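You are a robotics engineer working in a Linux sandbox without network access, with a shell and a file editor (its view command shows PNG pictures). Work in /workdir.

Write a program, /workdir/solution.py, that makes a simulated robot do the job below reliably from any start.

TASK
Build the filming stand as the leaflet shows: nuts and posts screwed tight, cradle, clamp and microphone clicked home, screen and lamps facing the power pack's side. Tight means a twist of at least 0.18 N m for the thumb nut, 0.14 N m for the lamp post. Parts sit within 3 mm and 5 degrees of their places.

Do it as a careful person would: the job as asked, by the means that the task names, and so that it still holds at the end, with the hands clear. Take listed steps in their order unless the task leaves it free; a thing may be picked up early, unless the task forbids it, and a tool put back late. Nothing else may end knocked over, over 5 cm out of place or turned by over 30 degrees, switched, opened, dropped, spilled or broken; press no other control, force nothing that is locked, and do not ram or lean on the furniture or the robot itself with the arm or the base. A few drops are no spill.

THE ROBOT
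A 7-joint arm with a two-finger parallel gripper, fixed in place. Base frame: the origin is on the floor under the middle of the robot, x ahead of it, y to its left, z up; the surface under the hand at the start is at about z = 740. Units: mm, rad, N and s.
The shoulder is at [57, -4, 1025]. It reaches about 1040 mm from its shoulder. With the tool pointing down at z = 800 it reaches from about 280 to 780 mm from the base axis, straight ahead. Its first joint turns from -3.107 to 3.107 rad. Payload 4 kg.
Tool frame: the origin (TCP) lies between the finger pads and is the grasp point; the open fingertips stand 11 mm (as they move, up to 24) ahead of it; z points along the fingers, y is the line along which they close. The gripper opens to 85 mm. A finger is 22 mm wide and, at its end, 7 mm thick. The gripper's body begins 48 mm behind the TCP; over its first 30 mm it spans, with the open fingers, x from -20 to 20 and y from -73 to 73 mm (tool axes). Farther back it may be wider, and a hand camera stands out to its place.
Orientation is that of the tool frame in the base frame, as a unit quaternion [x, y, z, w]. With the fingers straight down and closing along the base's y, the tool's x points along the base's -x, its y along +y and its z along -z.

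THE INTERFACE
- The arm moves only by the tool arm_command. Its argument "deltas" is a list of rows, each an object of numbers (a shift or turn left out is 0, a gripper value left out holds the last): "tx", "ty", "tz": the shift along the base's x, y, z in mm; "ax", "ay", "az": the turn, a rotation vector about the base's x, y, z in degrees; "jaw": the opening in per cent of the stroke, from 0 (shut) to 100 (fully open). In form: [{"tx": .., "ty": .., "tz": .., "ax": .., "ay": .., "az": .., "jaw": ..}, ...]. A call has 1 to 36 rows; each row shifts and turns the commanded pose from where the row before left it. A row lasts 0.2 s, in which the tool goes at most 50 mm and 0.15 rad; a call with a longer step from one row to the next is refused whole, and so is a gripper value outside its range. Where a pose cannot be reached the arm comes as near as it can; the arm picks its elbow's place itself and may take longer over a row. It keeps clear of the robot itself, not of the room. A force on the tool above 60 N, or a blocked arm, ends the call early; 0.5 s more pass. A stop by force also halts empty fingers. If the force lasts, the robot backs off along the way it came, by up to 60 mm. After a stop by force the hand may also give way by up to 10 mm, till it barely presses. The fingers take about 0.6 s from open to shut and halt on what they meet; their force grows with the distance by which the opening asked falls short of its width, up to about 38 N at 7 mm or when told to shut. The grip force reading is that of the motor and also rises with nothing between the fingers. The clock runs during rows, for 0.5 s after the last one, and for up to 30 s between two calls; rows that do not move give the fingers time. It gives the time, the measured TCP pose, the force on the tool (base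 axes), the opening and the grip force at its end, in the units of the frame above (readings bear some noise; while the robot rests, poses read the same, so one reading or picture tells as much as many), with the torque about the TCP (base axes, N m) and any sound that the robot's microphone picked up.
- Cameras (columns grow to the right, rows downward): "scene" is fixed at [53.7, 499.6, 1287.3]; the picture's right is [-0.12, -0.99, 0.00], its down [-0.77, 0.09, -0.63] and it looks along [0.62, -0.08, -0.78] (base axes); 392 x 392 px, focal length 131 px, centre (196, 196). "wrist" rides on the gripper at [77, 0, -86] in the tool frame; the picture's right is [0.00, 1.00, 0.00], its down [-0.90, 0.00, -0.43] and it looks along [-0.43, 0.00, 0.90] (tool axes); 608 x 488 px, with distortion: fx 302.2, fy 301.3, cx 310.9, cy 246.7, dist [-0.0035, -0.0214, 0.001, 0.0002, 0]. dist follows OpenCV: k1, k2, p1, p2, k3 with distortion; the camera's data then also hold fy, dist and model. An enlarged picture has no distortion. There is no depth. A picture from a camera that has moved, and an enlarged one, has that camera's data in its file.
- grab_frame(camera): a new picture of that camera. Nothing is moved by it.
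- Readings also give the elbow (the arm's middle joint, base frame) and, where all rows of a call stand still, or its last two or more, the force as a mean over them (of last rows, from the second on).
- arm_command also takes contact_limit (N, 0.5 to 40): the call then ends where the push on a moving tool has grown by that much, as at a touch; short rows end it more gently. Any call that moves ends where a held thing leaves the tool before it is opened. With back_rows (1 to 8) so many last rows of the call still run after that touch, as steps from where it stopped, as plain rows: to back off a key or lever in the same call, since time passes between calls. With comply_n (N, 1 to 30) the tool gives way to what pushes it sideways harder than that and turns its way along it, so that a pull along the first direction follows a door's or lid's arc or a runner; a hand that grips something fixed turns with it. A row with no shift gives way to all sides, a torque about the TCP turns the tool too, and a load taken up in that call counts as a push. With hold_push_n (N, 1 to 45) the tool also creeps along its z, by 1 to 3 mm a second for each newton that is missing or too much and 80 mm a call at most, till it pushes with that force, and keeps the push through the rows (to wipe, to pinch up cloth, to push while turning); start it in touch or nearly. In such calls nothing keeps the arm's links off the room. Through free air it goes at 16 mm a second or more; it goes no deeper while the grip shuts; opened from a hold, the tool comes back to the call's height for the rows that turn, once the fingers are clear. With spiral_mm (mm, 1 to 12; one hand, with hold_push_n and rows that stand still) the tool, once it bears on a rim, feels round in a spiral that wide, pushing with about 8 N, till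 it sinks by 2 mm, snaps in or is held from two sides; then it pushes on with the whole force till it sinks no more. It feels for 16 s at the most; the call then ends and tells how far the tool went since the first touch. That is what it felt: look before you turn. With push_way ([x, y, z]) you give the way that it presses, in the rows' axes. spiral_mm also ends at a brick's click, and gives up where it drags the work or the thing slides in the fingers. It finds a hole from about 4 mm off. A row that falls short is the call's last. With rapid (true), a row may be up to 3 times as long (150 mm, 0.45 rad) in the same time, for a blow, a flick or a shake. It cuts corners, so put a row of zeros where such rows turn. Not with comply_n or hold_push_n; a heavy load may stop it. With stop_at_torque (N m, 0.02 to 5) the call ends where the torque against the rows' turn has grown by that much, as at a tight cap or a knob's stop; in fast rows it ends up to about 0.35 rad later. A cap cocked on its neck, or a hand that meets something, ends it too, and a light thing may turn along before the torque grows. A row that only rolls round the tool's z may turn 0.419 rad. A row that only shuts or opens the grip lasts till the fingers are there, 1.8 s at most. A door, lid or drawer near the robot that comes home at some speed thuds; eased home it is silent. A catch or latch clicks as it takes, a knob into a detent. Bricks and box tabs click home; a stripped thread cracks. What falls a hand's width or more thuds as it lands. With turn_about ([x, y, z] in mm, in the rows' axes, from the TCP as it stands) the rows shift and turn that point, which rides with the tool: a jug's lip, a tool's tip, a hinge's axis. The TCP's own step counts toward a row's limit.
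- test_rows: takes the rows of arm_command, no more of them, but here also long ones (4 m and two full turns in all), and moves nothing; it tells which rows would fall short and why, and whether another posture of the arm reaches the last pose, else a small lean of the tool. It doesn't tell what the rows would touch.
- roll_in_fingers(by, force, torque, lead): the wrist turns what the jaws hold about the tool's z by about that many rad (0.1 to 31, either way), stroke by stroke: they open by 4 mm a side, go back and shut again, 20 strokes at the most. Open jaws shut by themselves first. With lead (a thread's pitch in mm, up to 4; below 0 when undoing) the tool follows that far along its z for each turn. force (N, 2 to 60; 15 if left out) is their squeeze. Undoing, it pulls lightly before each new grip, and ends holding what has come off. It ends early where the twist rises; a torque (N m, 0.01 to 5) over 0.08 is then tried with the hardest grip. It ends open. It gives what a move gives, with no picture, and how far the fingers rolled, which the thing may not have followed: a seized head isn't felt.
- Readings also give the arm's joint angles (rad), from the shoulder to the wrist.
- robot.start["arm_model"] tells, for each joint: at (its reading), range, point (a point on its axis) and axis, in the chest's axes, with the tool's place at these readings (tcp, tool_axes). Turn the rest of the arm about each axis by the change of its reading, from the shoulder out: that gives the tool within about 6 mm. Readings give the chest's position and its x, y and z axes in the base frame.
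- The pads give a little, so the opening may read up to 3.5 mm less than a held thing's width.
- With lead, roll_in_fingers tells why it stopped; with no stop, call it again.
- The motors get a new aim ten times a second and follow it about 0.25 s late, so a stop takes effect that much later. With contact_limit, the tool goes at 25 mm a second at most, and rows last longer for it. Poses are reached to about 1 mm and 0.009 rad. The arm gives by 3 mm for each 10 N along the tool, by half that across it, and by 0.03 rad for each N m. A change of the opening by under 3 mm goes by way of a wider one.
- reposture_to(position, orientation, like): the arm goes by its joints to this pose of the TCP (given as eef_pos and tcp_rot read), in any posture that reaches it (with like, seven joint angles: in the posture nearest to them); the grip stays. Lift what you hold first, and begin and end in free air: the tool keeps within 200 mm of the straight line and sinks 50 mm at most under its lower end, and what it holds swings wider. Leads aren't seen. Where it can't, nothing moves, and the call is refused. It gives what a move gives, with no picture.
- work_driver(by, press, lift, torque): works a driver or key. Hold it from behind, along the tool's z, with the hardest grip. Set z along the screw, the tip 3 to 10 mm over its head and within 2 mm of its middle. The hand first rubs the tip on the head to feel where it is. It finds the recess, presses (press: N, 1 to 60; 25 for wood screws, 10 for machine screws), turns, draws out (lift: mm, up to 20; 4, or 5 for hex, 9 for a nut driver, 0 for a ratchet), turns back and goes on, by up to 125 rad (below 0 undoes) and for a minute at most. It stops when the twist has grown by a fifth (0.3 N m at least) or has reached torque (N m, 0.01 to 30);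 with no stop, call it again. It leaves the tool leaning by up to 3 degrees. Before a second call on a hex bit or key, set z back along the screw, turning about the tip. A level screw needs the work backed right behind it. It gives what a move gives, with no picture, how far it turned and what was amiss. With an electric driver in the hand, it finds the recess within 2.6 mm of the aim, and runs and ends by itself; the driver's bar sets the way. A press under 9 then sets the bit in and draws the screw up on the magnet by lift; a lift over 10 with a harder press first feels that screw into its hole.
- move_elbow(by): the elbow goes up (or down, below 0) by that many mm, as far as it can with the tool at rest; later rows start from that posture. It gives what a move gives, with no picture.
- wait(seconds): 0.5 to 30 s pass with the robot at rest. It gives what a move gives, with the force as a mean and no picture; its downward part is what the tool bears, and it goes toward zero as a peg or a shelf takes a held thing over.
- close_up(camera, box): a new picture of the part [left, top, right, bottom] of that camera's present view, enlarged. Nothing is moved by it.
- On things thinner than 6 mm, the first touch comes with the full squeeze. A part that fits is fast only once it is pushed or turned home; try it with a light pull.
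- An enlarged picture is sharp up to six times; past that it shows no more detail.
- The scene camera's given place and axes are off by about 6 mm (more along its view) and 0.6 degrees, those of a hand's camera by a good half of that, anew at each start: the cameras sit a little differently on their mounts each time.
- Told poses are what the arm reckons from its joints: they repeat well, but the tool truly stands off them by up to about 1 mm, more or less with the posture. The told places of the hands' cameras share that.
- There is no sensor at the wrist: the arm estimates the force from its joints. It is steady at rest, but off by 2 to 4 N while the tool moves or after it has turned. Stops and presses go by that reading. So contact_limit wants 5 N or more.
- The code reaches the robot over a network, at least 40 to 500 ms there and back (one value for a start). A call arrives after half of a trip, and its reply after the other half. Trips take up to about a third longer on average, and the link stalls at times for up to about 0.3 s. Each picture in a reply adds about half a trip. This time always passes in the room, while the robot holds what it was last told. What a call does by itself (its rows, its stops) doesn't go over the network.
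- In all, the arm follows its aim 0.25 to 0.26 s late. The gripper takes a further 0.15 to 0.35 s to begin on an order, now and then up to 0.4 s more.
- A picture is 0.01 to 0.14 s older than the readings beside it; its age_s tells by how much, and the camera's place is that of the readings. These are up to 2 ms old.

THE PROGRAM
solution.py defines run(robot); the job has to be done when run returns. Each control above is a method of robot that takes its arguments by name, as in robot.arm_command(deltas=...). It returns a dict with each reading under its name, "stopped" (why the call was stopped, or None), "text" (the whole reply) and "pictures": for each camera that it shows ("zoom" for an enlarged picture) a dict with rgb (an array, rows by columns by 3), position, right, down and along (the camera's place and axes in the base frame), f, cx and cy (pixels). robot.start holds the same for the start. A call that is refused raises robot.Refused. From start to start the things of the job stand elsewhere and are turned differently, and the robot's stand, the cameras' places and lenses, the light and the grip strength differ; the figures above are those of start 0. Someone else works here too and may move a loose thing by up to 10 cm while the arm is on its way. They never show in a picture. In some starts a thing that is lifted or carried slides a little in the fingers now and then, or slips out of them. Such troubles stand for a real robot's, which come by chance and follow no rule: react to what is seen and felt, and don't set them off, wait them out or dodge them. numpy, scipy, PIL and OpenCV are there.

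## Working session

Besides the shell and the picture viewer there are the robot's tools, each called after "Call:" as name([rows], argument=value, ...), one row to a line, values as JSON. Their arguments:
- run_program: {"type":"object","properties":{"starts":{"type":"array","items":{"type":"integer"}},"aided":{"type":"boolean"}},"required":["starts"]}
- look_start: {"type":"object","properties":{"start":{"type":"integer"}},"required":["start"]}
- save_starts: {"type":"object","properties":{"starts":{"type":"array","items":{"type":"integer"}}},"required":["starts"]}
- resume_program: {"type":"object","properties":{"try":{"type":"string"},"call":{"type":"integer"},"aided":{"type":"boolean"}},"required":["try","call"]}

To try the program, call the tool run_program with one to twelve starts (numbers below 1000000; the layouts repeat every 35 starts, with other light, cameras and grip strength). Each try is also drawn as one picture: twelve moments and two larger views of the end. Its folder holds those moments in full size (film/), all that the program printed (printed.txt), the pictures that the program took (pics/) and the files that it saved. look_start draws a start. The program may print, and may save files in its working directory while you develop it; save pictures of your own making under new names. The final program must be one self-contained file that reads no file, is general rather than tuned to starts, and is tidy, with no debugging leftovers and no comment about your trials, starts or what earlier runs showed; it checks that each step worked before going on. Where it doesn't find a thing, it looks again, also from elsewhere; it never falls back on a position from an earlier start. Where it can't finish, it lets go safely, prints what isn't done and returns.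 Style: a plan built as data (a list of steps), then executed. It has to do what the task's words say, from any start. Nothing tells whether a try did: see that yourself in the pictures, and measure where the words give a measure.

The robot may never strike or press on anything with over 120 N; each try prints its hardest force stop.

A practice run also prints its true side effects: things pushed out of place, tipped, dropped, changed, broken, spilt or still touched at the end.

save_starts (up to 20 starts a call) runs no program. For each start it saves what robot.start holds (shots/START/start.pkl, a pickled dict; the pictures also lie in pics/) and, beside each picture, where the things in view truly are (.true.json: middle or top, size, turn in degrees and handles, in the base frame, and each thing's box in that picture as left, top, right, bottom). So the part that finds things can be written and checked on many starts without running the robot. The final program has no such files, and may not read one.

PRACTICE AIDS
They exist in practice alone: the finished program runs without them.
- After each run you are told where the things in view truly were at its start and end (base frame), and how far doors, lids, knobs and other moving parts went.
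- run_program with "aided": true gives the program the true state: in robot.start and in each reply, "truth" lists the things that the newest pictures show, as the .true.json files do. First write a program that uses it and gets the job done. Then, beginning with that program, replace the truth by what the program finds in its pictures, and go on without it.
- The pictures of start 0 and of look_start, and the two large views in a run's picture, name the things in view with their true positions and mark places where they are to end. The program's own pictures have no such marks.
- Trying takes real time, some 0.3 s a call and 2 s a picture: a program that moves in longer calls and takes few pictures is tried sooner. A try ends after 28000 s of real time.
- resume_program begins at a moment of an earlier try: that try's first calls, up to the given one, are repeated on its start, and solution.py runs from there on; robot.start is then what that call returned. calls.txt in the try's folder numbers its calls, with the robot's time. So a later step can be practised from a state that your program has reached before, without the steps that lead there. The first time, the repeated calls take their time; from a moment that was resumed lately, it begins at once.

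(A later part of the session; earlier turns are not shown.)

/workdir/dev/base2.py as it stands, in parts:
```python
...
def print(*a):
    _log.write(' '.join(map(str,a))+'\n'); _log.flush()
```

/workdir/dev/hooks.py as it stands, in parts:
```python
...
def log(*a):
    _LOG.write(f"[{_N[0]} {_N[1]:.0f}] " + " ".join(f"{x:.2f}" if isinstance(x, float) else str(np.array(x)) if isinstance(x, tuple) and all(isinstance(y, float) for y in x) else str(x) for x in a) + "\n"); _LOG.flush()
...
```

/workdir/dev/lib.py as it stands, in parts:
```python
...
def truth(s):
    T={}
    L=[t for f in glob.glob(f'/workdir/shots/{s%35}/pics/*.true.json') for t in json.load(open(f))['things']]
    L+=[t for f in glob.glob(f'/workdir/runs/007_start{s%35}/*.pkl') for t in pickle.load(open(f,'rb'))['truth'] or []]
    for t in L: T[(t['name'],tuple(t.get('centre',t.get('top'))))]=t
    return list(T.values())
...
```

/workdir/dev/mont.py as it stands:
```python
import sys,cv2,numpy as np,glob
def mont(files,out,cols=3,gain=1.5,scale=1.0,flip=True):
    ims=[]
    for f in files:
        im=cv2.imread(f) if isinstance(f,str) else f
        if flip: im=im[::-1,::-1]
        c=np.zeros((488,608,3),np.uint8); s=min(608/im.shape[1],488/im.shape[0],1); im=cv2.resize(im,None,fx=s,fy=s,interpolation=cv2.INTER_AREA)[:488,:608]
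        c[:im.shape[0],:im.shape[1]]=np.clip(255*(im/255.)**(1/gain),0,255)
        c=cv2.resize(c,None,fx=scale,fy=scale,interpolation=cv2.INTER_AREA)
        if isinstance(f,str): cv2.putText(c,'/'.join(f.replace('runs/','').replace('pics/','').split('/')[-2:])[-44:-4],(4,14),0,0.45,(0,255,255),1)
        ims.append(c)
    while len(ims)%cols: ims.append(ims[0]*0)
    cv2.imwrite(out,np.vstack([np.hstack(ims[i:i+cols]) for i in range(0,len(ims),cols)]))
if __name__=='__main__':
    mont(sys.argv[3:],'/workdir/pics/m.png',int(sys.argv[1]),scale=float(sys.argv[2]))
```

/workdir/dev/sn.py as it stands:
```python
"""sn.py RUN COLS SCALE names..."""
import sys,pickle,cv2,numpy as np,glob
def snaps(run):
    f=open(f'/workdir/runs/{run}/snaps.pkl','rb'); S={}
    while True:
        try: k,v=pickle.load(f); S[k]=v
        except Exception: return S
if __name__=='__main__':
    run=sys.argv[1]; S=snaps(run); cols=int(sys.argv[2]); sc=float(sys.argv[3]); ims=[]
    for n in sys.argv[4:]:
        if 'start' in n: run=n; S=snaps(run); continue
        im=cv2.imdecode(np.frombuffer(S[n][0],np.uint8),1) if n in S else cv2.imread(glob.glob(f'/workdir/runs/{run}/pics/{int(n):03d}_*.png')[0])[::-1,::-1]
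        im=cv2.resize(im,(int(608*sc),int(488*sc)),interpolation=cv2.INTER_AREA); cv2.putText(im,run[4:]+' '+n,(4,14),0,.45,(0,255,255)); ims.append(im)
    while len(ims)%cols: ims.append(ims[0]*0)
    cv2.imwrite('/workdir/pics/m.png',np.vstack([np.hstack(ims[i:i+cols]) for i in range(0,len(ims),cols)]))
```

```bash
cd /workdir; cut -c1-220 runs/010_start19/log.txt runs/010_start33/log.txt; head -75 runs/010_start7/log.txt | cut -c1-330
```

```text
[1 2]   travel [ 580.    0. 1060.  135.  180.] height 75 rows 8 [2.529, -0.838, 1.723, 1.154, 0.836, 1.74, 1.805] None
[2 2]    picture: pose off by [-0.64 -0.16 -0.41  0.19  0.13 -0.27]
[3 7]   travel [ 427.7 -367.7 1060.    90.   180. ] height 75 rows 12 [1.749, -0.826, 1.744, 1.152, 0.824, 1.731, 1.822] None
[4 7]    picture: pose off by [-0.01  0.09  0.21 -0.01  0.03  0.25]
[5 14]   travel [ 427.7  367.7 1060.  -180.   180. ] height 75 rows 21 [3.06, -0.846, 1.695, 1.159, 0.86, 1.745, 1.787] it fell short
[1 2]   travel [  60.  520. 1060. -135.  180.] height 75 rows 8 [1.475, 0.522, -0.169, 1.122, 0.082, 1.506, 2.302] None
[2 2]    picture: pose off by [-0.04  0.39  0.37 -0.09  0.16  0.12]
[3 8]   travel [ 427.7  367.7 1060.  -180.   180. ] height 75 rows 12 [0.829, 0.511, 0.087, 1.131, -0.04, 1.501, 2.391] None
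[4 8]    picture: pose off by [ 0.48 -0.12  0.04 -0.1  -0.18  0.03]
[5 13]   travel [ 580.    0. 1060.  135.  180.] height 75 rows 12 [0.182, 0.518, 0.342, 1.136, -0.169, 1.513, 2.482] None
[6 13]    picture: pose off by [-0.29  0.37  0.29  0.11  0.01 -0.09]
[7 19]   travel [ 427.7 -367.7 1060.    90.   180. ] height 75 rows 12 [-0.492, 0.543, 0.557, 1.138, -0.279, 1.534, 2.567] None
[8 19]    picture: pose off by [ 0.25  0.04 -0.01  0.16 -0.05  0.13]
[9 24]   travel [  60. -520. 1060.   45.  180.] height 75 rows 12 [-1.157, 0.581, 0.796, 1.148, -0.398, 1.562, 2.649] None
[10 24]    picture: pose off by [-0.4   0.58 -0.21  0.04  0.24 -0.13]
[12 38]   travel [  60.   652.1 1058.8 -135.1  175. ] height 75 rows 49 [1.574, 0.843, 0.024, 0.522, -0.017, 1.684, 2.363] None
[13 38]    picture: pose off by [ 0.32 -0.88  1.42  0.22 -0.1  -0.15]
[14 43]   travel [ 521.1  461.1 1058.8  179.9  175. ] height 75 rows 14 [0.819, 0.859, 0.164, 0.494, -0.134, 1.709, 2.4] None
[15 43]    picture: pose off by [0.14 0.44 0.54 0.01 0.17 0.02]
[16 49]   travel [ 712.1    0.  1058.8  134.9  175. ] height 75 rows 14 [0.059, 0.855, 0.255, 0.508, -0.201, 1.702, 2.423] None
[17 49]    picture: pose off by [ 0.22 -0.01  0.08 -0.08 -0.11  0.01]
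[18 55]   travel [ 521.1 -461.1 1058.8   89.9  175. ] height 75 rows 14 [-0.497, 0.778, 0.401, 0.686, -0.246, 1.564, 2.461] stopped in row 13: the force on the tool passed its limit at 60 N (the readings are from after t
[1 2]   travel [ 580.    0. 1060.  135.  180.] height 75 rows 8 [-0.353, 0.599, -0.698, 1.115, 0.37, 1.546, 2.089] None
[2 2]    picture: pose off by [ 0.2   0.1  -0.23  0.13  0.01 -0.31]
[3 8]   travel [ 427.7  367.7 1060.  -180.   180. ] height 75 rows 12 [0.375, 0.637, -0.85, 1.117, 0.468, 1.571, 2.028] None
[4 8]    picture: pose off by [-0.78 -0.71 -0.52 -0.04 -0.21  0.11]
[4 8]    found foot 0.67 [417.1 330.3 740.  -44.8   0. ]
[5 12]   travel [417.1 330.3 930.  132.8 180. ] height 75 rows 9 [0.344, 0.618, -0.654, 1.527, 0.394, 1.133, 1.241] None
[6 12]    picture: pose off by [ 0.78 -0.21  0.01  0.26  0.26  0.02]
[7 12]    picture: pose off by [ 0.04  0.03  0.1   0.   -0.01  0.02]
[8 16]   travel [417.1 330.3 930.   42.8 180. ] height 75 rows 14 [0.583, 0.543, -0.253, 1.534, 0.141, 1.087, -0.117] None
[9 16]    picture: pose off by [-0.86  0.57  0.42  0.05  0.37  0.3 ]
[10 19]   travel [417.1 330.3 930.  -47.2 180. ] height 75 rows 14 [0.834, 0.524, 0.14, 1.543, -0.084, 1.084, -1.497] None
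[11 19]    picture: pose off by [ 0.72  0.19  0.69  0.01  0.31 -0.05]
[12 19]    picture: pose off by [0.08 0.08 0.   0.   0.   0.02]
[12 19] mount [-4.67 -2.15 -5.66  0.06  0.01  0.36] foot [412.4 326.3 741.  -45.    0. ] 0.80
[13 24]   travel [  80.2  503.3 1041.   -62.3  180. ] height 75 rows 12 [1.604, 0.478, 0.122, 1.248, -0.054, 1.422, -2.576] None
[14 24]    picture: pose off by [ 0.06 -0.42 -0.05 -0.16 -0.09 -0.09]
[15 26]   travel [ 249.7  333.5 1041.   -89.6  180. ] height 75 rows 8 [1.297, 0.195, 0.295, 1.665, -0.056, 1.292, -2.559] None
[16 26]    picture: pose off by [-0.06  0.17 -0.53 -0.17 -0.12 -0.21]
[17 28]   travel [ 419.3  163.6 1041.  -125.5  180. ] height 75 rows 8 [0.86, 0.232, 0.559, 1.641, -0.134, 1.307, -2.466] None
[18 28]    picture: pose off by [ 0.01  0.39 -0.07  0.43  0.18  0.2 ]
[19 31]   travel [ 588.9   -6.2 1041.  -150.7  180. ] height 75 rows 9 [0.354, 0.593, 0.707, 1.161, -0.368, 1.515, -2.342] None
[20 31]    picture: pose off by [ 0.02 -0.63  0.05 -0.11  0.24  0.17]
[21 34]   travel [ 722.3  164.9 1036.4 -135.6  170. ] height 75 rows 8 [0.412, 0.869, 0.597, 0.621, -0.478, 1.555, -2.457] None
[22 34]    picture: pose off by [-0.1   0.55 -0.18  0.08 -0.1  -0.41]
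[23 36]   travel [ 581.3  333.2 1039.9 -117.3  175. ] height 75 rows 8 [0.784, 0.737, 0.545, 0.859, -0.368, 1.529, -2.424] None
[24 36]    picture: pose off by [ 0.1  -0.22  0.2  -0.05 -0.41  0.25]
[25 38]   travel [ 418.4  496.  1039.9  -95.8  175. ] height 75 rows 8 [1.145, 0.717, 0.49, 0.88, -0.328, 1.518, -2.447] None
[26 38]    picture: pose off by [-0.31  0.19 -0.07 -0.09  0.02 -0.09]
[27 41]   travel [ 249.3  637.1 1036.4  -76.2  170. ] height 75 rows 8 [1.414, 0.796, 0.401, 0.731, -0.311, 1.484, -2.487] None
[28 41]    picture: pose off by [ 0.37  0.27 -0.54 -0.09  0.34 -0.07]
[28 41]    found power pack 0.83 [603.5  55.3 741.   -2.7   0. ]
[28 41]    found spacer 0.75 [188.2 333.8 741.   -1.3   0. ]
[28 41]    found phone block 0.72 [313.8 650.7 741.  129.5   0. ]
[28 41]    found lamp post 0.72 [399.7 104.3 741.   -1.    0. ]
[28 41]    found thumb nut 0.70 [ 95.2 442.5 741.   -0.4   0. ]
[28 41]    found lamp post 0.69 [268.1 317.6 741.   13.5   0. ]
[28 41]    found microphone block 0.68 [163.8 468.4 741.    0.4   0. ]
[28 41]    found cradle block 0.67 [249.4 557.1 741.  137.1   0. ]
[28 41]    found clamp 0.64 [395.6 184.4 741.   16.4   0. ]
[28 41]    found filter block 0.63 [695. 173. 741. 167.   0.]
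[28 41]    found cross bar 0.63 [504.2 417.8 741.  135.    0. ]
[28 41]    found spacer 0.62 [ 91.6 587.4 741.   -0.9   0. ]
[28 41]    found lamp 0.62 [530.9 134.7 741.  -10.8   0. ]
[28 41]    found thumb nut 0.60 [100.9 515.5 741.    4.    0. ]
[28 41]    found lamp 0.58 [ 304.2  230.1  741.  -155.9    0. ]
[28 41]    found remote 0.55 [626.6 396.4 741.   -2.6   0. ]
[28 41]    found windscreen 0.53 [ 85.6 382.9 741.    0.6   0. ]
[28 41]    found cradle [(0.59, array([243.9, 562.5, 753.1, 137.2,   0. ])), (0.06, array([276.8, 576.9, 753.1, 102.2,   0. ])), (0.3, array([253.9, 553.4, 753.1, 137.2,   0. ])), (0.09, array([295.7, 514.7, 753.1, 137.3,   0. ])), (0.29, array([240.1, 560.6, 760.1, 137. ,   0. ])), (0.29, array([243.4, 557.7, 760.1, 137.1,   0.
[28 41] SAVED 28 real 148 cpu 92
[28 41] STEP remote
[29 74]   travel [ 614.5  387.9  917.8 -114.9  175. ] height 75 rows 13 [0.773, 0.955, 0.483, 0.798, -0.407, 1.374, -2.436] None
[30 74]    picture: pose off by [ 0.33 -0.48  1.   -0.12  0.1   0.03]
[30 74]    measure remote [-0.15  0.41 -0.    0.   -0.   -0.55] 0.86 1.00 v30a
[30 74]   grasp cost 0.11 ((0, 0, 11), 3.5, 50, array([  35.01,  691.61, -252.54, -173.16,   -0.  ,    0.  ]))
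[31 80]   travel [626.5 396.8 814.5  41.8 180. ] height 75 rows 23 [0.611, 1.166, 0.005, 0.621, -0.005, 1.363, 0.126] None
[33 81]    picture: pose off by [ 0.49 -0.61 -0.87  0.32  0.37  0.13]
[33 81]    measure remote [ 0.34  0.52 -0.   -0.   -0.   -0.39] 0.91 1.00 v33a
[34 84]   down None F[-0.4, 0.4, 1.6] T[0.16, 0.01, 0.15] w50.0 g0.0 joints allow a turn about the tool's z of: [3.316, -3.142]
[35 84]    picture: pose off by [-0.01 -0.45  0.21 -0.15 -0.07  0.03]
[35 84]    measure remote [ 0.1   0.15 -0.    0.   -0.   -0.34] 0.84 1.00 v35a
[35 84]   miss [-0.07 -0.6   0.21 -0.15 -0.08  0.36]
[36 86]   shut F[-0.1, 0.7, 1.4] T[0.08, 0.1, 0.12] w29.6 g26.5 mean force: [-0.29, 0.58, 1.09] | joints allow a turn about the tool's z of: [3.316, -3.142]
[37 86]    picture: pose off by [ 0.03  0.04  0.46  0.02 -0.02 -0.  ]
[37 86]    measure remote [ 0.1  -0.27 -0.    0.   -0.   -1.1 ] 0.81 0.94 v37a
[37 86]   in hand [ 0.33 -0.18 32.12]
[38 88]   lifted F[-0.2, 0.8, -0.6] T[0.0, -0.01, -0.08] w29.6 g26.9 joints allow a turn about the tool's z of: [3.316, -3.142]
[39 88]    picture: pose off by [ 0.6   0.52  0.38  0.01 -0.01 -0.01]
[39 88]    hold [-0.71  0.06  0.85 -0.08  0.1  -0.  ] [0.75 0.94] [0.81 0.95] v39a
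[40 91]   travel [426.1 262.2 820.   46.4 179.9] height 100 rows 13 [0.606, 0.621, -0.024, 1.812, 0.024, 0.71, 0.168] None
[41 91]    picture: pose off by [-0.96 -0.63 -0.9   0.06 -0.03  0.1 ]
[41 91]    hold [-0.51  0.07  0.74 -0.06 -0.52 -0.  ] [0.76 0.95] [0.8  0.96] v41a
[41 91]    measure foot [ 0.01  0.    0.   -0.   -0.   -0.03] 0.67 0.25 v41b
[43 93]    picture: pose off by [ 0.76  0.3   0.81 -0.27 -0.1  -0.26]
[43 93]    hold [-0.17  0.05  0.29 -0.06 -0.12 -0.  ] [0.87 0.96] [0.88 0.97] v43a
[43 93]    measure foot [-0.59  0.44  0.   -0.    0.    0.29] 0.62 0.16 v43b
```

View /workdir/runs/010_start7/film.png

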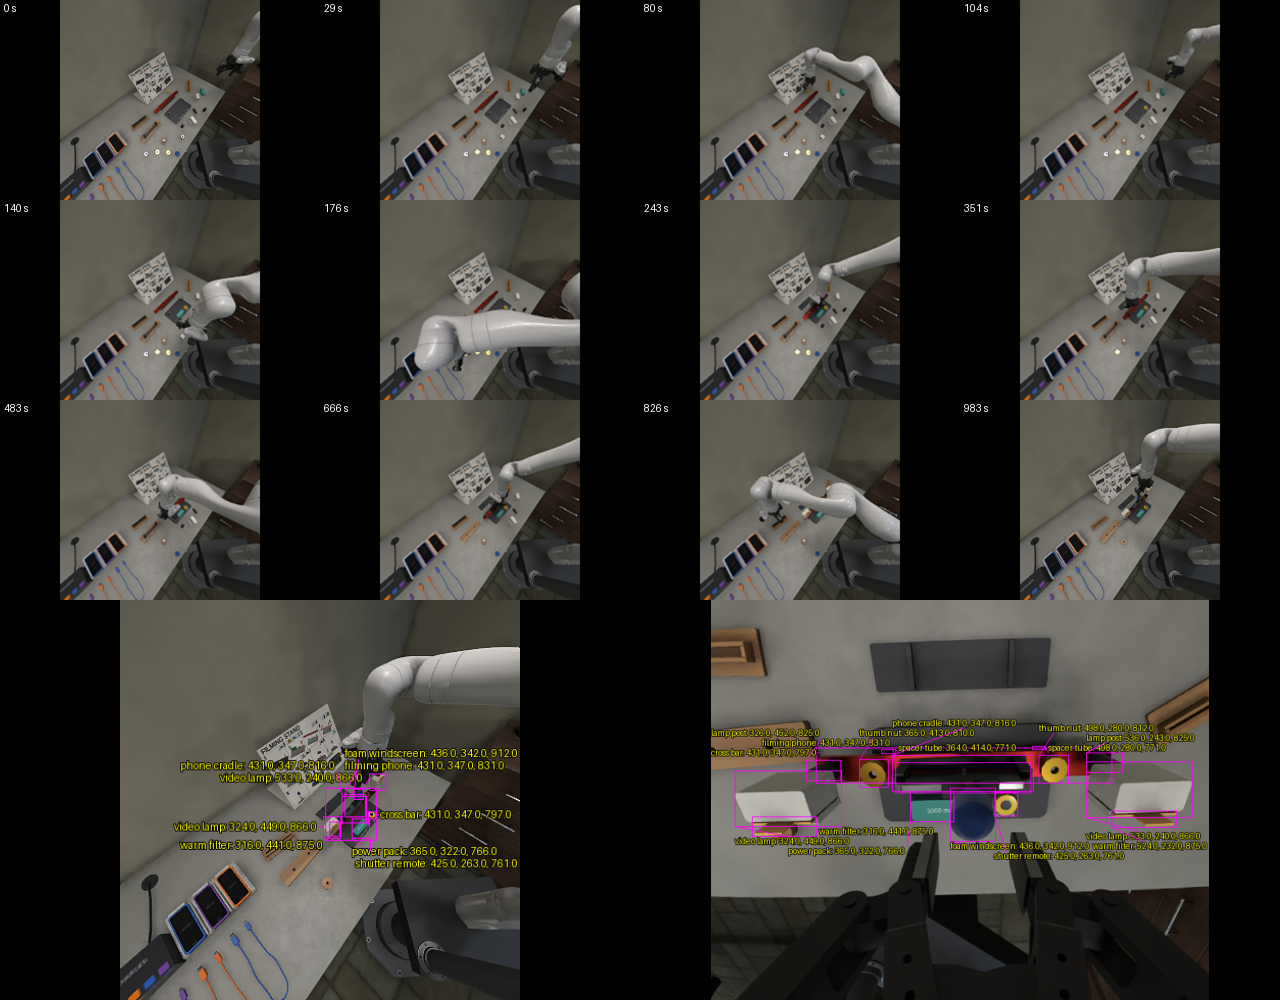

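View /workdir/runs/010_start33/film.png

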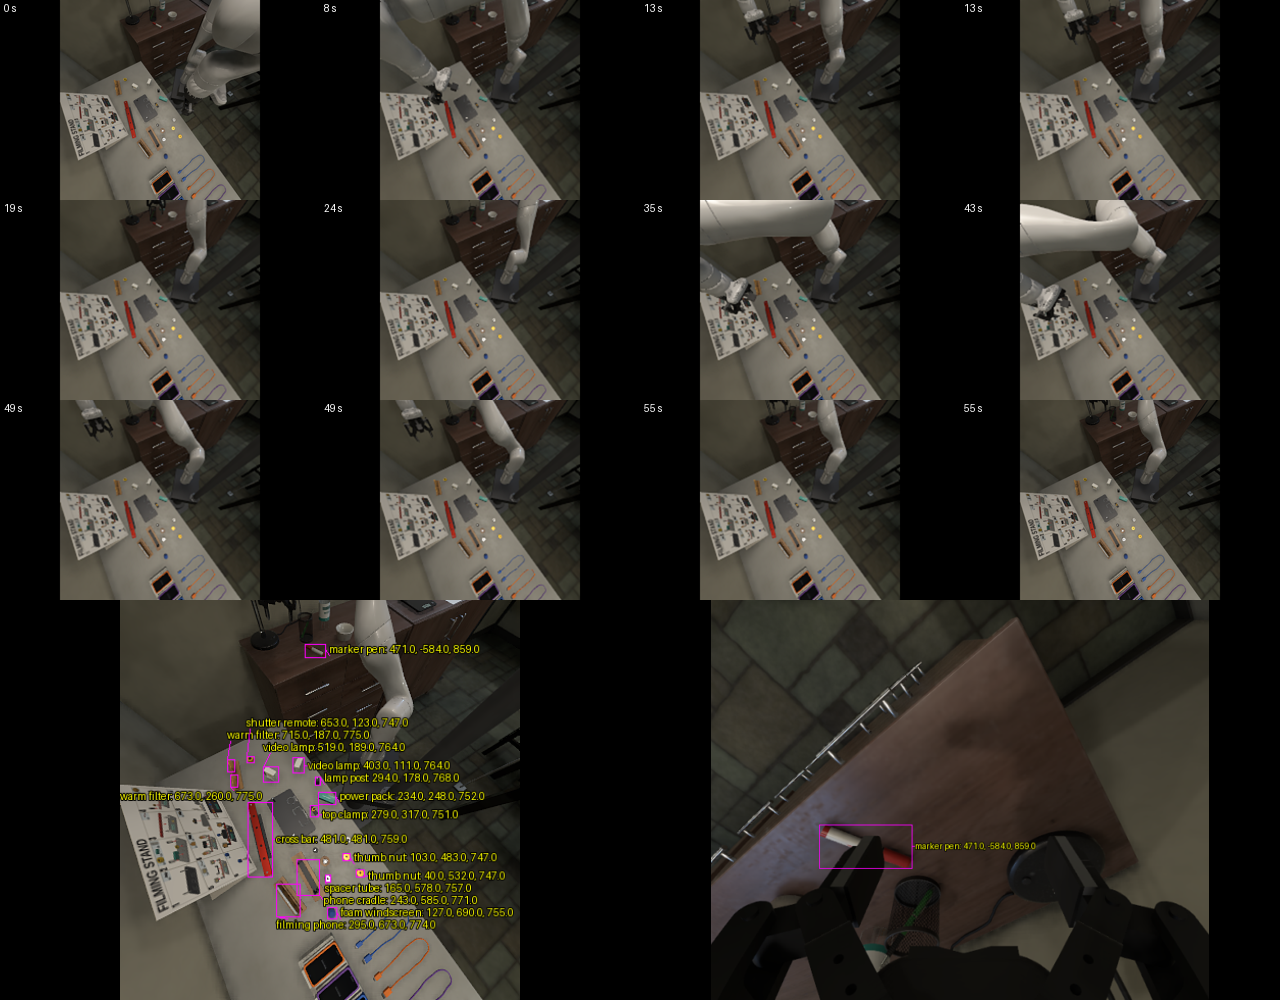

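```bash
cd /workdir && python3 - <<'E'
exec(open('/workdir/dev/lib.py').read())
print([t for t in truth(2) if t['name'] in('stand foot',)])
E
cat > dev/lg.sh <<'E'
#!/bin/bash
# lg.sh RUN PATTERN [width]
grep -E "$2" /workdir/runs/$1/log.txt | sed -E "s/(\| )?joints allow a turn about the tool's z of: \[[^]]*\]//; s/ +/ /g; s/\(the readings are from after the stop\)//g; s/the commanded pose is now the measured one//g" | cut -c1-${3:-260}
E
chmod +x dev/lg.sh; dev/lg.sh 010_start7 'STEP|SAVED| in [Ns]|rolled|spiral|shut|aim miss' 420
```

```text
[{'name': 'stand foot', 'centre': [411.0, 398.0, 776.0], 'size': [230.0, 130.0, 71.0], 'yaw': -45.0, 'tilt': 0, 'foot_top_z': [740.0, 811.0]}]
[28 41] SAVED 28 real 148 cpu 92
[28 41] STEP remote
[36 86] shut F[-0.1, 0.7, 1.4] T[0.08, 0.1, 0.12] w29.6 g26.5 mean force: [-0.29, 0.58, 1.09] 
[43 93] aim miss [ 0.97 -0.29 0.52 -0.4 -0.07 -0.55]
[44 96] in None height 0.09 F[-0.7, -1.8, 6.2] T[0.15, 0.14, -0.05] w29.6 g27.0 
[48 100] SAVED 48 real 201 cpu 93
[48 100] STEP power pack
[57 112] shut F[-2.5, 0.1, -0.7] T[0.11, -0.32, -0.01] w30.0 g26.3 mean force: [-1.91, 0.07, -0.52] 
[64 121] aim miss [-0.57 0.46 0.2 -0.64 -0.36 -0.19]
[65 124] in stopped in row 10: the force on the tool changed by as much as was asked; the commanded pose now lies on the row's line, as far along as the tool got height 3.85 F[-1.2, -1.6, -2.9] T[0.12, -0.09, -0.16] w30.0 g27.1 | stopped in row 10: the force on the tool changed by as much as was asked; the commanded pose now lies on the row's line, as far along as the tool got
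[66 133] spiral stopped in row 8: it sank and bears again, or is held from two sides;  height 0.76 F[-0.9, -1.0, -0.7] T[0.12, -0.08, -0.22] w30.0 g26.9 mean force: [-2.56, -1.08, 5.2] | the tool went since the first touch: [-1.1, -1.0, 0.4] | stopped in row 8: it sank and bears again, or is held from two sides; 
[70 137] SAVED 70 real 253 cpu 95
[70 137] STEP left spacer
[79 151] shut F[1.2, -0.9, 0.0] T[0.14, 0.16, -0.06] w20.4 g26.5 mean force: [1.41, -0.99, -0.17] 
[86 157] aim miss [-0.77 -0.03 -0.24 0.23 -0.12 0.36]
[88 168] in stopped in row 10: the force on the tool changed by as much as was asked; the commanded pose now lies on the row's line, as far along as the tool got height 1.32 F[-0.5, 0.7, 0.1] T[-0.09, -0.01, 0.02] w20.4 g27.3 | stopped in row 10: the force on the tool changed by as much as was asked; the commanded pose now lies on the row's line, as far along as the tool got
[92 171] SAVED 92 real 299 cpu 96
[92 171] STEP right spacer
[101 185] shut F[-1.0, 0.7, -0.1] T[-0.11, 0.03, -0.01] w21.2 g26.9 mean force: [-1.08, 0.55, 0.08] 
[108 193] aim miss [ 0.79 0.69 -1.45 0.52 -0.22 1.21]
[110 204] in stopped in row 10: the force on the tool changed by as much as was asked; the commanded pose now lies on the row's line, as far along as the tool got height 0.99 F[2.3, -0.1, -0.4] T[0.03, 0.22, -0.12] w20.4 g27.1 | stopped in row 10: the force on the tool changed by as much as was asked; the commanded pose now lies on the row's line, as far along as the tool got
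[114 207] SAVED 114 real 353 cpu 97
[114 207] STEP cross bar
[123 221] shut F[0.2, -0.9, 1.2] T[0.14, -0.01, -0.01] w30.0 g26.8 mean force: [0.68, -0.14, 1.03] 
[130 232] aim miss [-0.22 -0.11 -0.55 -0.11 0.16 0.14]
[131 236] in stopped in row 19: the force on the tool changed by as much as was asked; the commanded pose now lies on the row's line, as far along as the tool got height 7.85 F[0.5, -0.4, -2.1] T[0.12, 0.11, -0.02] w30.0 g27.2 | stopped in row 19: the force on the tool changed by as much as was asked; the commanded pose now lies on the row's line, as far along as the tool got
[132 243] spiral stopped in row 8: it sank and bears again, or is held from two sides;  height -0.65 F[0.0, 1.4, -1.4] T[-0.2, -0.07, 0.03] w30.0 g26.8 mean force: [-0.56, -1.28, 5.42] | the tool went since the first touch: [-2.0, 0.2, -8.3] | stopped in row 8: it sank and bears again, or is held from two sides; 
[136 247] SAVED 136 real 419 cpu 100
[136 247] STEP left thumb nut
[145 261] shut F[-2.4, 1.6, 0.3] T[-0.2, -0.15, -0.01] w28.0 g26.8 mean force: [-2.54, 1.6, 0.26] 
[152 268] aim miss [-0.23 0.92 -0.56 -0.71 0.05 -0.05]
[153 271] in stopped in row 8: the force on the tool changed by as much as was asked; the commanded pose now lies on the row's line, as far along as the tool got height 17.13 F[0.6, -1.0, 1.7] T[0.07, 0.15, -0.05] w28.0 g26.9 | stopped in row 8: the force on the tool changed by as much as was asked; the commanded pose now lies on the row's line, as far along as the tool got
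[154 334] rolled 14.82 F[0.3, -0.2, 0.9] T[-0.03, 0.22, -0.06] w41.6 g0.1 mean force: [0.79, 0.01, 1.06] | fingers rolled: 16.232 | strokes: 6
[155 349] rolled 17.83 F[-0.4, 1.4, 0.8] T[-0.29, -0.09, -0.11] w0.0 g21.9 mean force: [0.22, 2.28, 3.21] | fingers rolled: 0.0 | strokes: 0 | stopped: the grip shut on nothing
[157 351] SAVED 157 real 563 cpu 101
[157 351] STEP right thumb nut
[166 363] shut F[0.9, 0.9, 0.2] T[-0.25, 0.07, -0.06] w28.0 g26.3 mean force: [0.53, 0.91, -0.09] 
[173 371] aim miss [-0.1 0.76 -0.53 -0.1 0.04 -0.11]
[174 374] in stopped in row 8: the force on the tool changed by as much as was asked; the commanded pose now lies on the row's line, as far along as the tool got height 17.21 F[0.4, 2.0, 0.5] T[-0.4, 0.2, 0.07] w28.0 g26.8 | stopped in row 8: the force on the tool changed by as much as was asked; the commanded pose now lies on the row's line, as far along as the tool got
[175 396] rolled 19.41 F[0.0, 1.4, -0.9] T[-0.2, 0.14, -0.12] w0.0 g21.5 mean force: [0.2, 1.52, 1.0] | fingers rolled: 3.491 | strokes: 2 | stopped: the grip shut on nothing
[177 398] SAVED 177 real 629 cpu 102
[177 398] STEP left lamp post
[186 411] shut F[0.2, -0.3, 2.0] T[0.12, 0.05, -0.01] w22.0 g26.8 mean force: [0.24, -0.01, 1.83] 
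[193 418] aim miss [ 0.61 0.52 -0.15 0.57 0.13 -0.35]
[194 421] in stopped in row 11: the force on the tool changed by as much as was asked; the commanded pose now lies on the row's line, as far along as the tool got height 5.42 F[0.9, 0.7, 0.7] T[0.07, 0.08, -0.01] w22.0 g26.8 | stopped in row 11: the force on the tool changed by as much as was asked; the commanded pose now lies on the row's line, as far along as the tool got
[195 483] rolled 3.42 F[1.8, 0.5, -0.9] T[-0.11, 0.36, -0.14] w33.2 g0.1 mean force: [1.9, 0.56, -0.71] | fingers rolled: 16.057 | strokes: 6
[196 508] rolled 3.52 F[-0.3, -1.4, -0.4] T[0.32, -0.12, -0.19] w34.0 g0.1 mean force: [-0.34, -1.43, 0.0] | fingers rolled: 2.496 | strokes: 3 | stopped: the twist at the wrist rose to the torque asked for
[198 510] SAVED 198 real 799 cpu 104
[198 510] STEP right lamp post
[207 525] shut F[-0.4, 2.9, -0.5] T[-0.42, 0.07, 0.03] w22.4 g26.7 mean force: [-0.39, 2.63, -0.58] 
[214 532] aim miss [-0.91 0.29 -0.92 0.18 -0.14 0.4 ]
[215 536] in stopped in row 11: the force on the tool changed by as much as was asked; the commanded pose now lies on the row's line, as far along as the tool got height 5.27 F[-0.2, 0.0, -0.5] T[-0.1, -0.06, -0.14] w22.4 g26.4 | stopped in row 11: the force on the tool changed by as much as was asked; the commanded pose now lies on the row's line, as far along as the tool got
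[216 599] rolled 3.37 F[4.2, 1.0, -2.1] T[-0.35, 0.92, -0.17] w34.0 g0.1 mean force: [4.03, 1.35, -1.71] | fingers rolled: 16.057 | strokes: 6
[217 624] rolled 2.58 F[2.8, 1.1, -1.2] T[-0.28, 0.51, -0.24] w34.0 g0.0 mean force: [2.18, 0.82, -1.04] | fingers rolled: 2.513 | strokes: 3 | stopped: the twist at the wrist rose to the torque asked for
[219 626] SAVED 219 real 996 cpu 105
[219 626] STEP cradle
[228 644] shut F[1.4, -1.2, -0.6] T[0.3, 0.15, -0.09] w22.0 g26.8 mean force: [1.68, -1.07, -0.46] 
[235 651] aim miss [ 0.1 -0.37 0.54 -0.03 -0.11 -0.25]
[236 654] in stopped in row 11: the force on the tool changed by as much as was asked; the commanded pose now lies on the row's line, as far along as the tool got height 3.12 F[-0.3, -0.1, -1.7] T[-0.05, 0.04, 0.03] w22.0 g27.0 | heard: snap | stopped in row 11: the force on the tool changed by as much as was asked; the commanded pose now lies on the row's line, as far along as the tool got
[237 664] spiral stopped in row 8: it sank and bears again, or is held from two sides;  height 2.82 F[-1.6, -1.6, -1.4] T[0.21, -0.15, 0.08] w22.0 g26.9 mean force: [-1.27, 0.66, 5.23] | the tool went since the first touch: [-1.5, -0.3, -0.3] | stopped in row 8: it sank and bears again, or is held from two sides; 
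[241 668] SAVED 241 real 1065 cpu 106
[241 668] STEP left lamp
[250 680] shut F[-1.3, 1.6, 0.1] T[-0.28, -0.3, -0.07] w56.0 g27.0 mean force: [-1.24, 1.49, -0.06] 
[257 688] aim miss [-0.12 0.49 -0.18 0.2 -0.29 -0.06]
[258 692] in None height 0.25 F[-0.4, -0.9, 5.0] T[0.03, 0.02, -0.04] w56.0 g27.4 
[262 696] SAVED 262 real 1106 cpu 108
[262 696] STEP right lamp
[271 709] shut F[-1.6, 0.2, 0.0] T[-0.04, -0.32, 0.0] w56.0 g27.1 mean force: [-1.63, 0.25, 0.38] 
[278 721] aim miss [-0.14 0.85 -0.45 -0.54 0.03 0.26]
[279 725] in stopped in row 14: the force on the tool changed by as much as was asked; the commanded pose now lies on the row's line, as far along as the tool got height 1.02 F[-1.4, -2.2, 0.5] T[0.23, -0.14, 0.05] w56.0 g26.6 | stopped in row 14: the force on the tool changed by as much as was asked; the commanded pose now lies on the row's line, as far along as the tool got
[283 729] SAVED 283 real 1159 cpu 109
[283 729] STEP left filter
[292 743] shut F[2.1, -1.5, 0.4] T[0.24, 0.28, 0.14] w2.4 g21.3 mean force: [1.91, -1.58, 0.16] 
[299 752] aim miss [ 0.3 0.33 -0.36 -0.05 0.02 0.08]
[300 760] in stopped in row 36: the force on the tool changed by as much as was asked; the commanded pose now lies on the row's line, as far along as the tool got height 2.15 F[-0.6, 1.2, 0.4] T[-0.12, 0.08, -0.08] w2.4 g21.4 | stopped in row 36: the force on the tool changed by as much as was asked; the commanded pose now lies on the row's line, as far along as the tool got
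[301 778] spiral None height 1.56 F[-2.0, 3.0, 7.5] T[-0.17, 0.09, -0.13] w2.4 g20.8 mean force: [-1.78, 0.66, 6.9] | the tool went since the first touch: [0.6, -0.6, -0.4]
[305 782] SAVED 305 real 1266 cpu 111
[305 782] STEP right filter
[314 798] shut F[0.2, -1.3, 0.2] T[-0.07, 0.07, -0.08] w2.4 g20.6 mean force: [-0.35, -1.26, -0.14] 
[321 804] aim miss [ 0.37 -0.29 -0.37 0.4 0.04 0.42]
[322 812] in stopped in row 36: the force on the tool changed by as much as was asked; the commanded pose now lies on the row's line, as far along as the tool got height 1.33 F[0.4, 0.4, 1.2] T[0.02, 0.05, -0.08] w2.4 g21.1 | stopped in row 36: the force on the tool changed by as much as was asked; the commanded pose now lies on the row's line, as far along as the tool got
[326 816] SAVED 326 real 1317 cpu 112
[326 816] STEP phone
[335 833] shut F[1.2, -0.2, -1.0] T[-0.1, -0.02, -0.08] w8.4 g27.0 mean force: [0.76, -0.64, -0.61] 
[342 844] aim miss [ 0.51 -0.13 -0.39 -0.3 -0.35 -0.26]
[343 851] in stopped in row 33: the force on the tool changed by as much as was asked; the commanded pose now lies on the row's line, as far along as the tool got height 2.51 F[0.4, 1.1, -0.2] T[-0.1, -0.15, -0.02] w8.4 g26.7 | stopped in row 33: the force on the tool changed by as much as was asked; the commanded pose now lies on the row's line, as far along as the tool got
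[344 868] spiral None height 1.11 F[-0.8, 4.8, 5.3] T[-0.43, -0.01, -0.1] w8.4 g27.5 mean force: [1.16, 1.68, 5.74] | the tool went since the first touch: [1.3, 0.4, -1.2]
[348 873] SAVED 348 real 1422 cpu 114
[348 873] STEP clamp
[357 886] shut F[0.2, -0.7, 0.8] T[0.15, -0.06, 0.19] w17.2 g26.9 mean force: [0.09, -0.51, 1.1] 
[364 895] aim miss [-0.17 -1.47 -0.37 0.2 -0.01 -2.28]
[365 898] in None height -0.25 F[0.1, -0.7, 4.3] T[0.01, -0.02, 0.02] w17.2 g26.4 
[366 903] spiral stopped in row 8: it sank and bears again, or is held from two sides;  height -5.65 F[0.2, -0.1, 1.1] T[-0.02, 0.0, -0.13] w17.2 g26.6 mean force: [-0.37, -1.26, 10.2] | the tool went since the first touch: [-0.9, -0.4, -5.2] | stopped in row 8: it sank and bears again, or is held from two sides; 
[370 906] SAVED 370 real 1481 cpu 115
[370 906] STEP microphone
[379 922] shut F[1.2, 0.5, -1.0] T[-0.05, 0.26, 0.04] w18.8 g26.8 mean force: [1.37, 0.69, -0.66] 
[386 930] aim miss [-0.1 0.32 -1.06 0.09 -0.52 -0.1 ]
[387 933] in None height -0.26 F[-0.5, 0.1, 4.3] T[-0.12, -0.22, 0.11] w18.8 g26.4 | heard: snap
[388 950] spiral None height -0.56 F[3.6, 0.5, 6.7] T[-0.11, -0.05, -0.07] w18.4 g26.9 mean force: [-0.02, 0.81, 5.5] | the tool went since the first touch: [-1.0, -3.0, -0.3]
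[392 954] SAVED 392 real 1588 cpu 117
[392 954] STEP windscreen
[401 967] shut F[-0.7, 1.6, -0.9] T[-0.35, -0.21, -0.05] w29.6 g26.7 mean force: [-0.47, 1.51, -0.72] 
[408 975] aim miss [-0.45 0.11 -0.44 0.24 -0.45 0.04]
[409 979] in None height -0.63 F[0.2, -0.2, 4.6] T[0.03, 0.08, -0.13] w29.6 g26.8 
```

```bash
cd /workdir && dev/lg.sh 010_start7 '^\[(48|70|92|114|136|157|177|198|219|241|262|283|305|326|348|370|392|413) .*measure'; dev/lg.sh 010_start7 'found cradle|^\[36[2-7] .*(hold|measure)' 150; python3 dev/sn.py 010_start7 4 0.8 v43b v64b v130b v152a v157a v177a v198a v241a v340a v364a v364b v370a v386b v392a v408b v413a
```

```text
[48 100] measure remote [ 0.47 0.34 1.26 0. -0. 0.03] 0.90 0.74 v48a
[70 137] measure power pack [-1.21 0.65 1.3 0. 0. -0.11] 0.93 0.90 v70a
[92 171] measure spacer [ 0.52 0.39 -0.63 -0. -0. 2.26] 0.88 0.74 v92a
[114 207] measure spacer [-1.6 -1.61 -0.72 -0. -0. -1.81] 0.86 0.69 v114a
[136 247] measure cross bar [-0.39 -0.23 -2. -0. -0. 0.06] 0.87 0.75 v136a
[157 351] measure thumb nut [ 1.44 1.3 7.01 -0. -0. 5.64] 0.91 1.00 v157a
[177 398] measure thumb nut [1.1 1.4 8.67 0. 0. 6.36] 0.90 1.00 v177a
[198 510] measure lamp post [ 1.4 1.7 2.44 -0. -0. 0.29] 0.92 1.00 v198a
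[219 626] measure lamp post [ 0.5 1.44 2.18 -0. -0. -0.24] 0.91 1.00 v219a
[241 668] measure cradle [-0.77 0.44 3.13 -0. -0. -0.19] 0.73 1.00 v241a
[262 696] measure lamp [-0.32 -0.83 -0.25 0. -0. 0.11] 0.79 1.00 v262a
[283 729] measure lamp [-0.16 0.3 0.52 0. -0. 0.33] 0.77 1.00 v283a
[305 782] measure filter [ 0.61 1.07 0.72 0. -0. 0.41] 0.74 0.85 v305a
[326 816] measure filter [ 1.47 0.33 1.17 -0. 0. 1.69] 0.72 0.55 v326a
[348 873] measure phone [ 5.23 -4.9 5.69 -0. 0. 0.13] 0.88 1.00 v348a
[370 906] measure clamp [-0.5 0.82 -5.41 0. -0. -0.13] 0.88 0.91 v370a
[392 954] measure microphone [-1.81 -1.39 -0.22 0. -0. 0.35] 0.85 0.93 v392a
[413 983] measure windscreen [-0.17 -0.68 -0.5 0. -0. -0.11] 0.76 1.00 v413a
[28 41] found cradle block 0.67 [249.4 557.1 741. 137.1 0. ]
[28 41] found cradle [(0.59, array([243.9, 562.5, 753.1, 137.2, 0. ])), (0.06, array([276.8, 576.9, 753.1, 102.2, 0. ])), (0.3, array([253.9, 553.4, 7
[362 893] hold [-0.32 0. 0.32 0.07 -0.17 0.05] [0.77 0.91] [0.79 0.9 ] v362a
[362 893] measure phone [-0.28 -0.28 0. -0. 0. -0.31] 0.95 0.23 v362b
[364 895] hold [-0.08 0.02 0.13 0.06 0.05 -0.03] [0.77 0.9 ] [0.77 0.88] v364a
[364 895] measure phone [0.29 1.18 0. 0. 0. 2.52] 0.59 0.25 v364b
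[366 903] spiral stopped in row 8: it sank and bears again, or is held from two sides;  height -5.65 F[0.2, -0.1, 1.1] T[-0.02, 0.0, -0.13] w17.2 g26.
[367 903] hold [-0.09 0.01 0.08 0.06 -0.26 0.04] [0.77 0.88] [0.77 0.88] v367a
[367 903] measure phone [-0.52 -0.57 0. 0. -0. -1.27] 0.52 0.35 v367b
```

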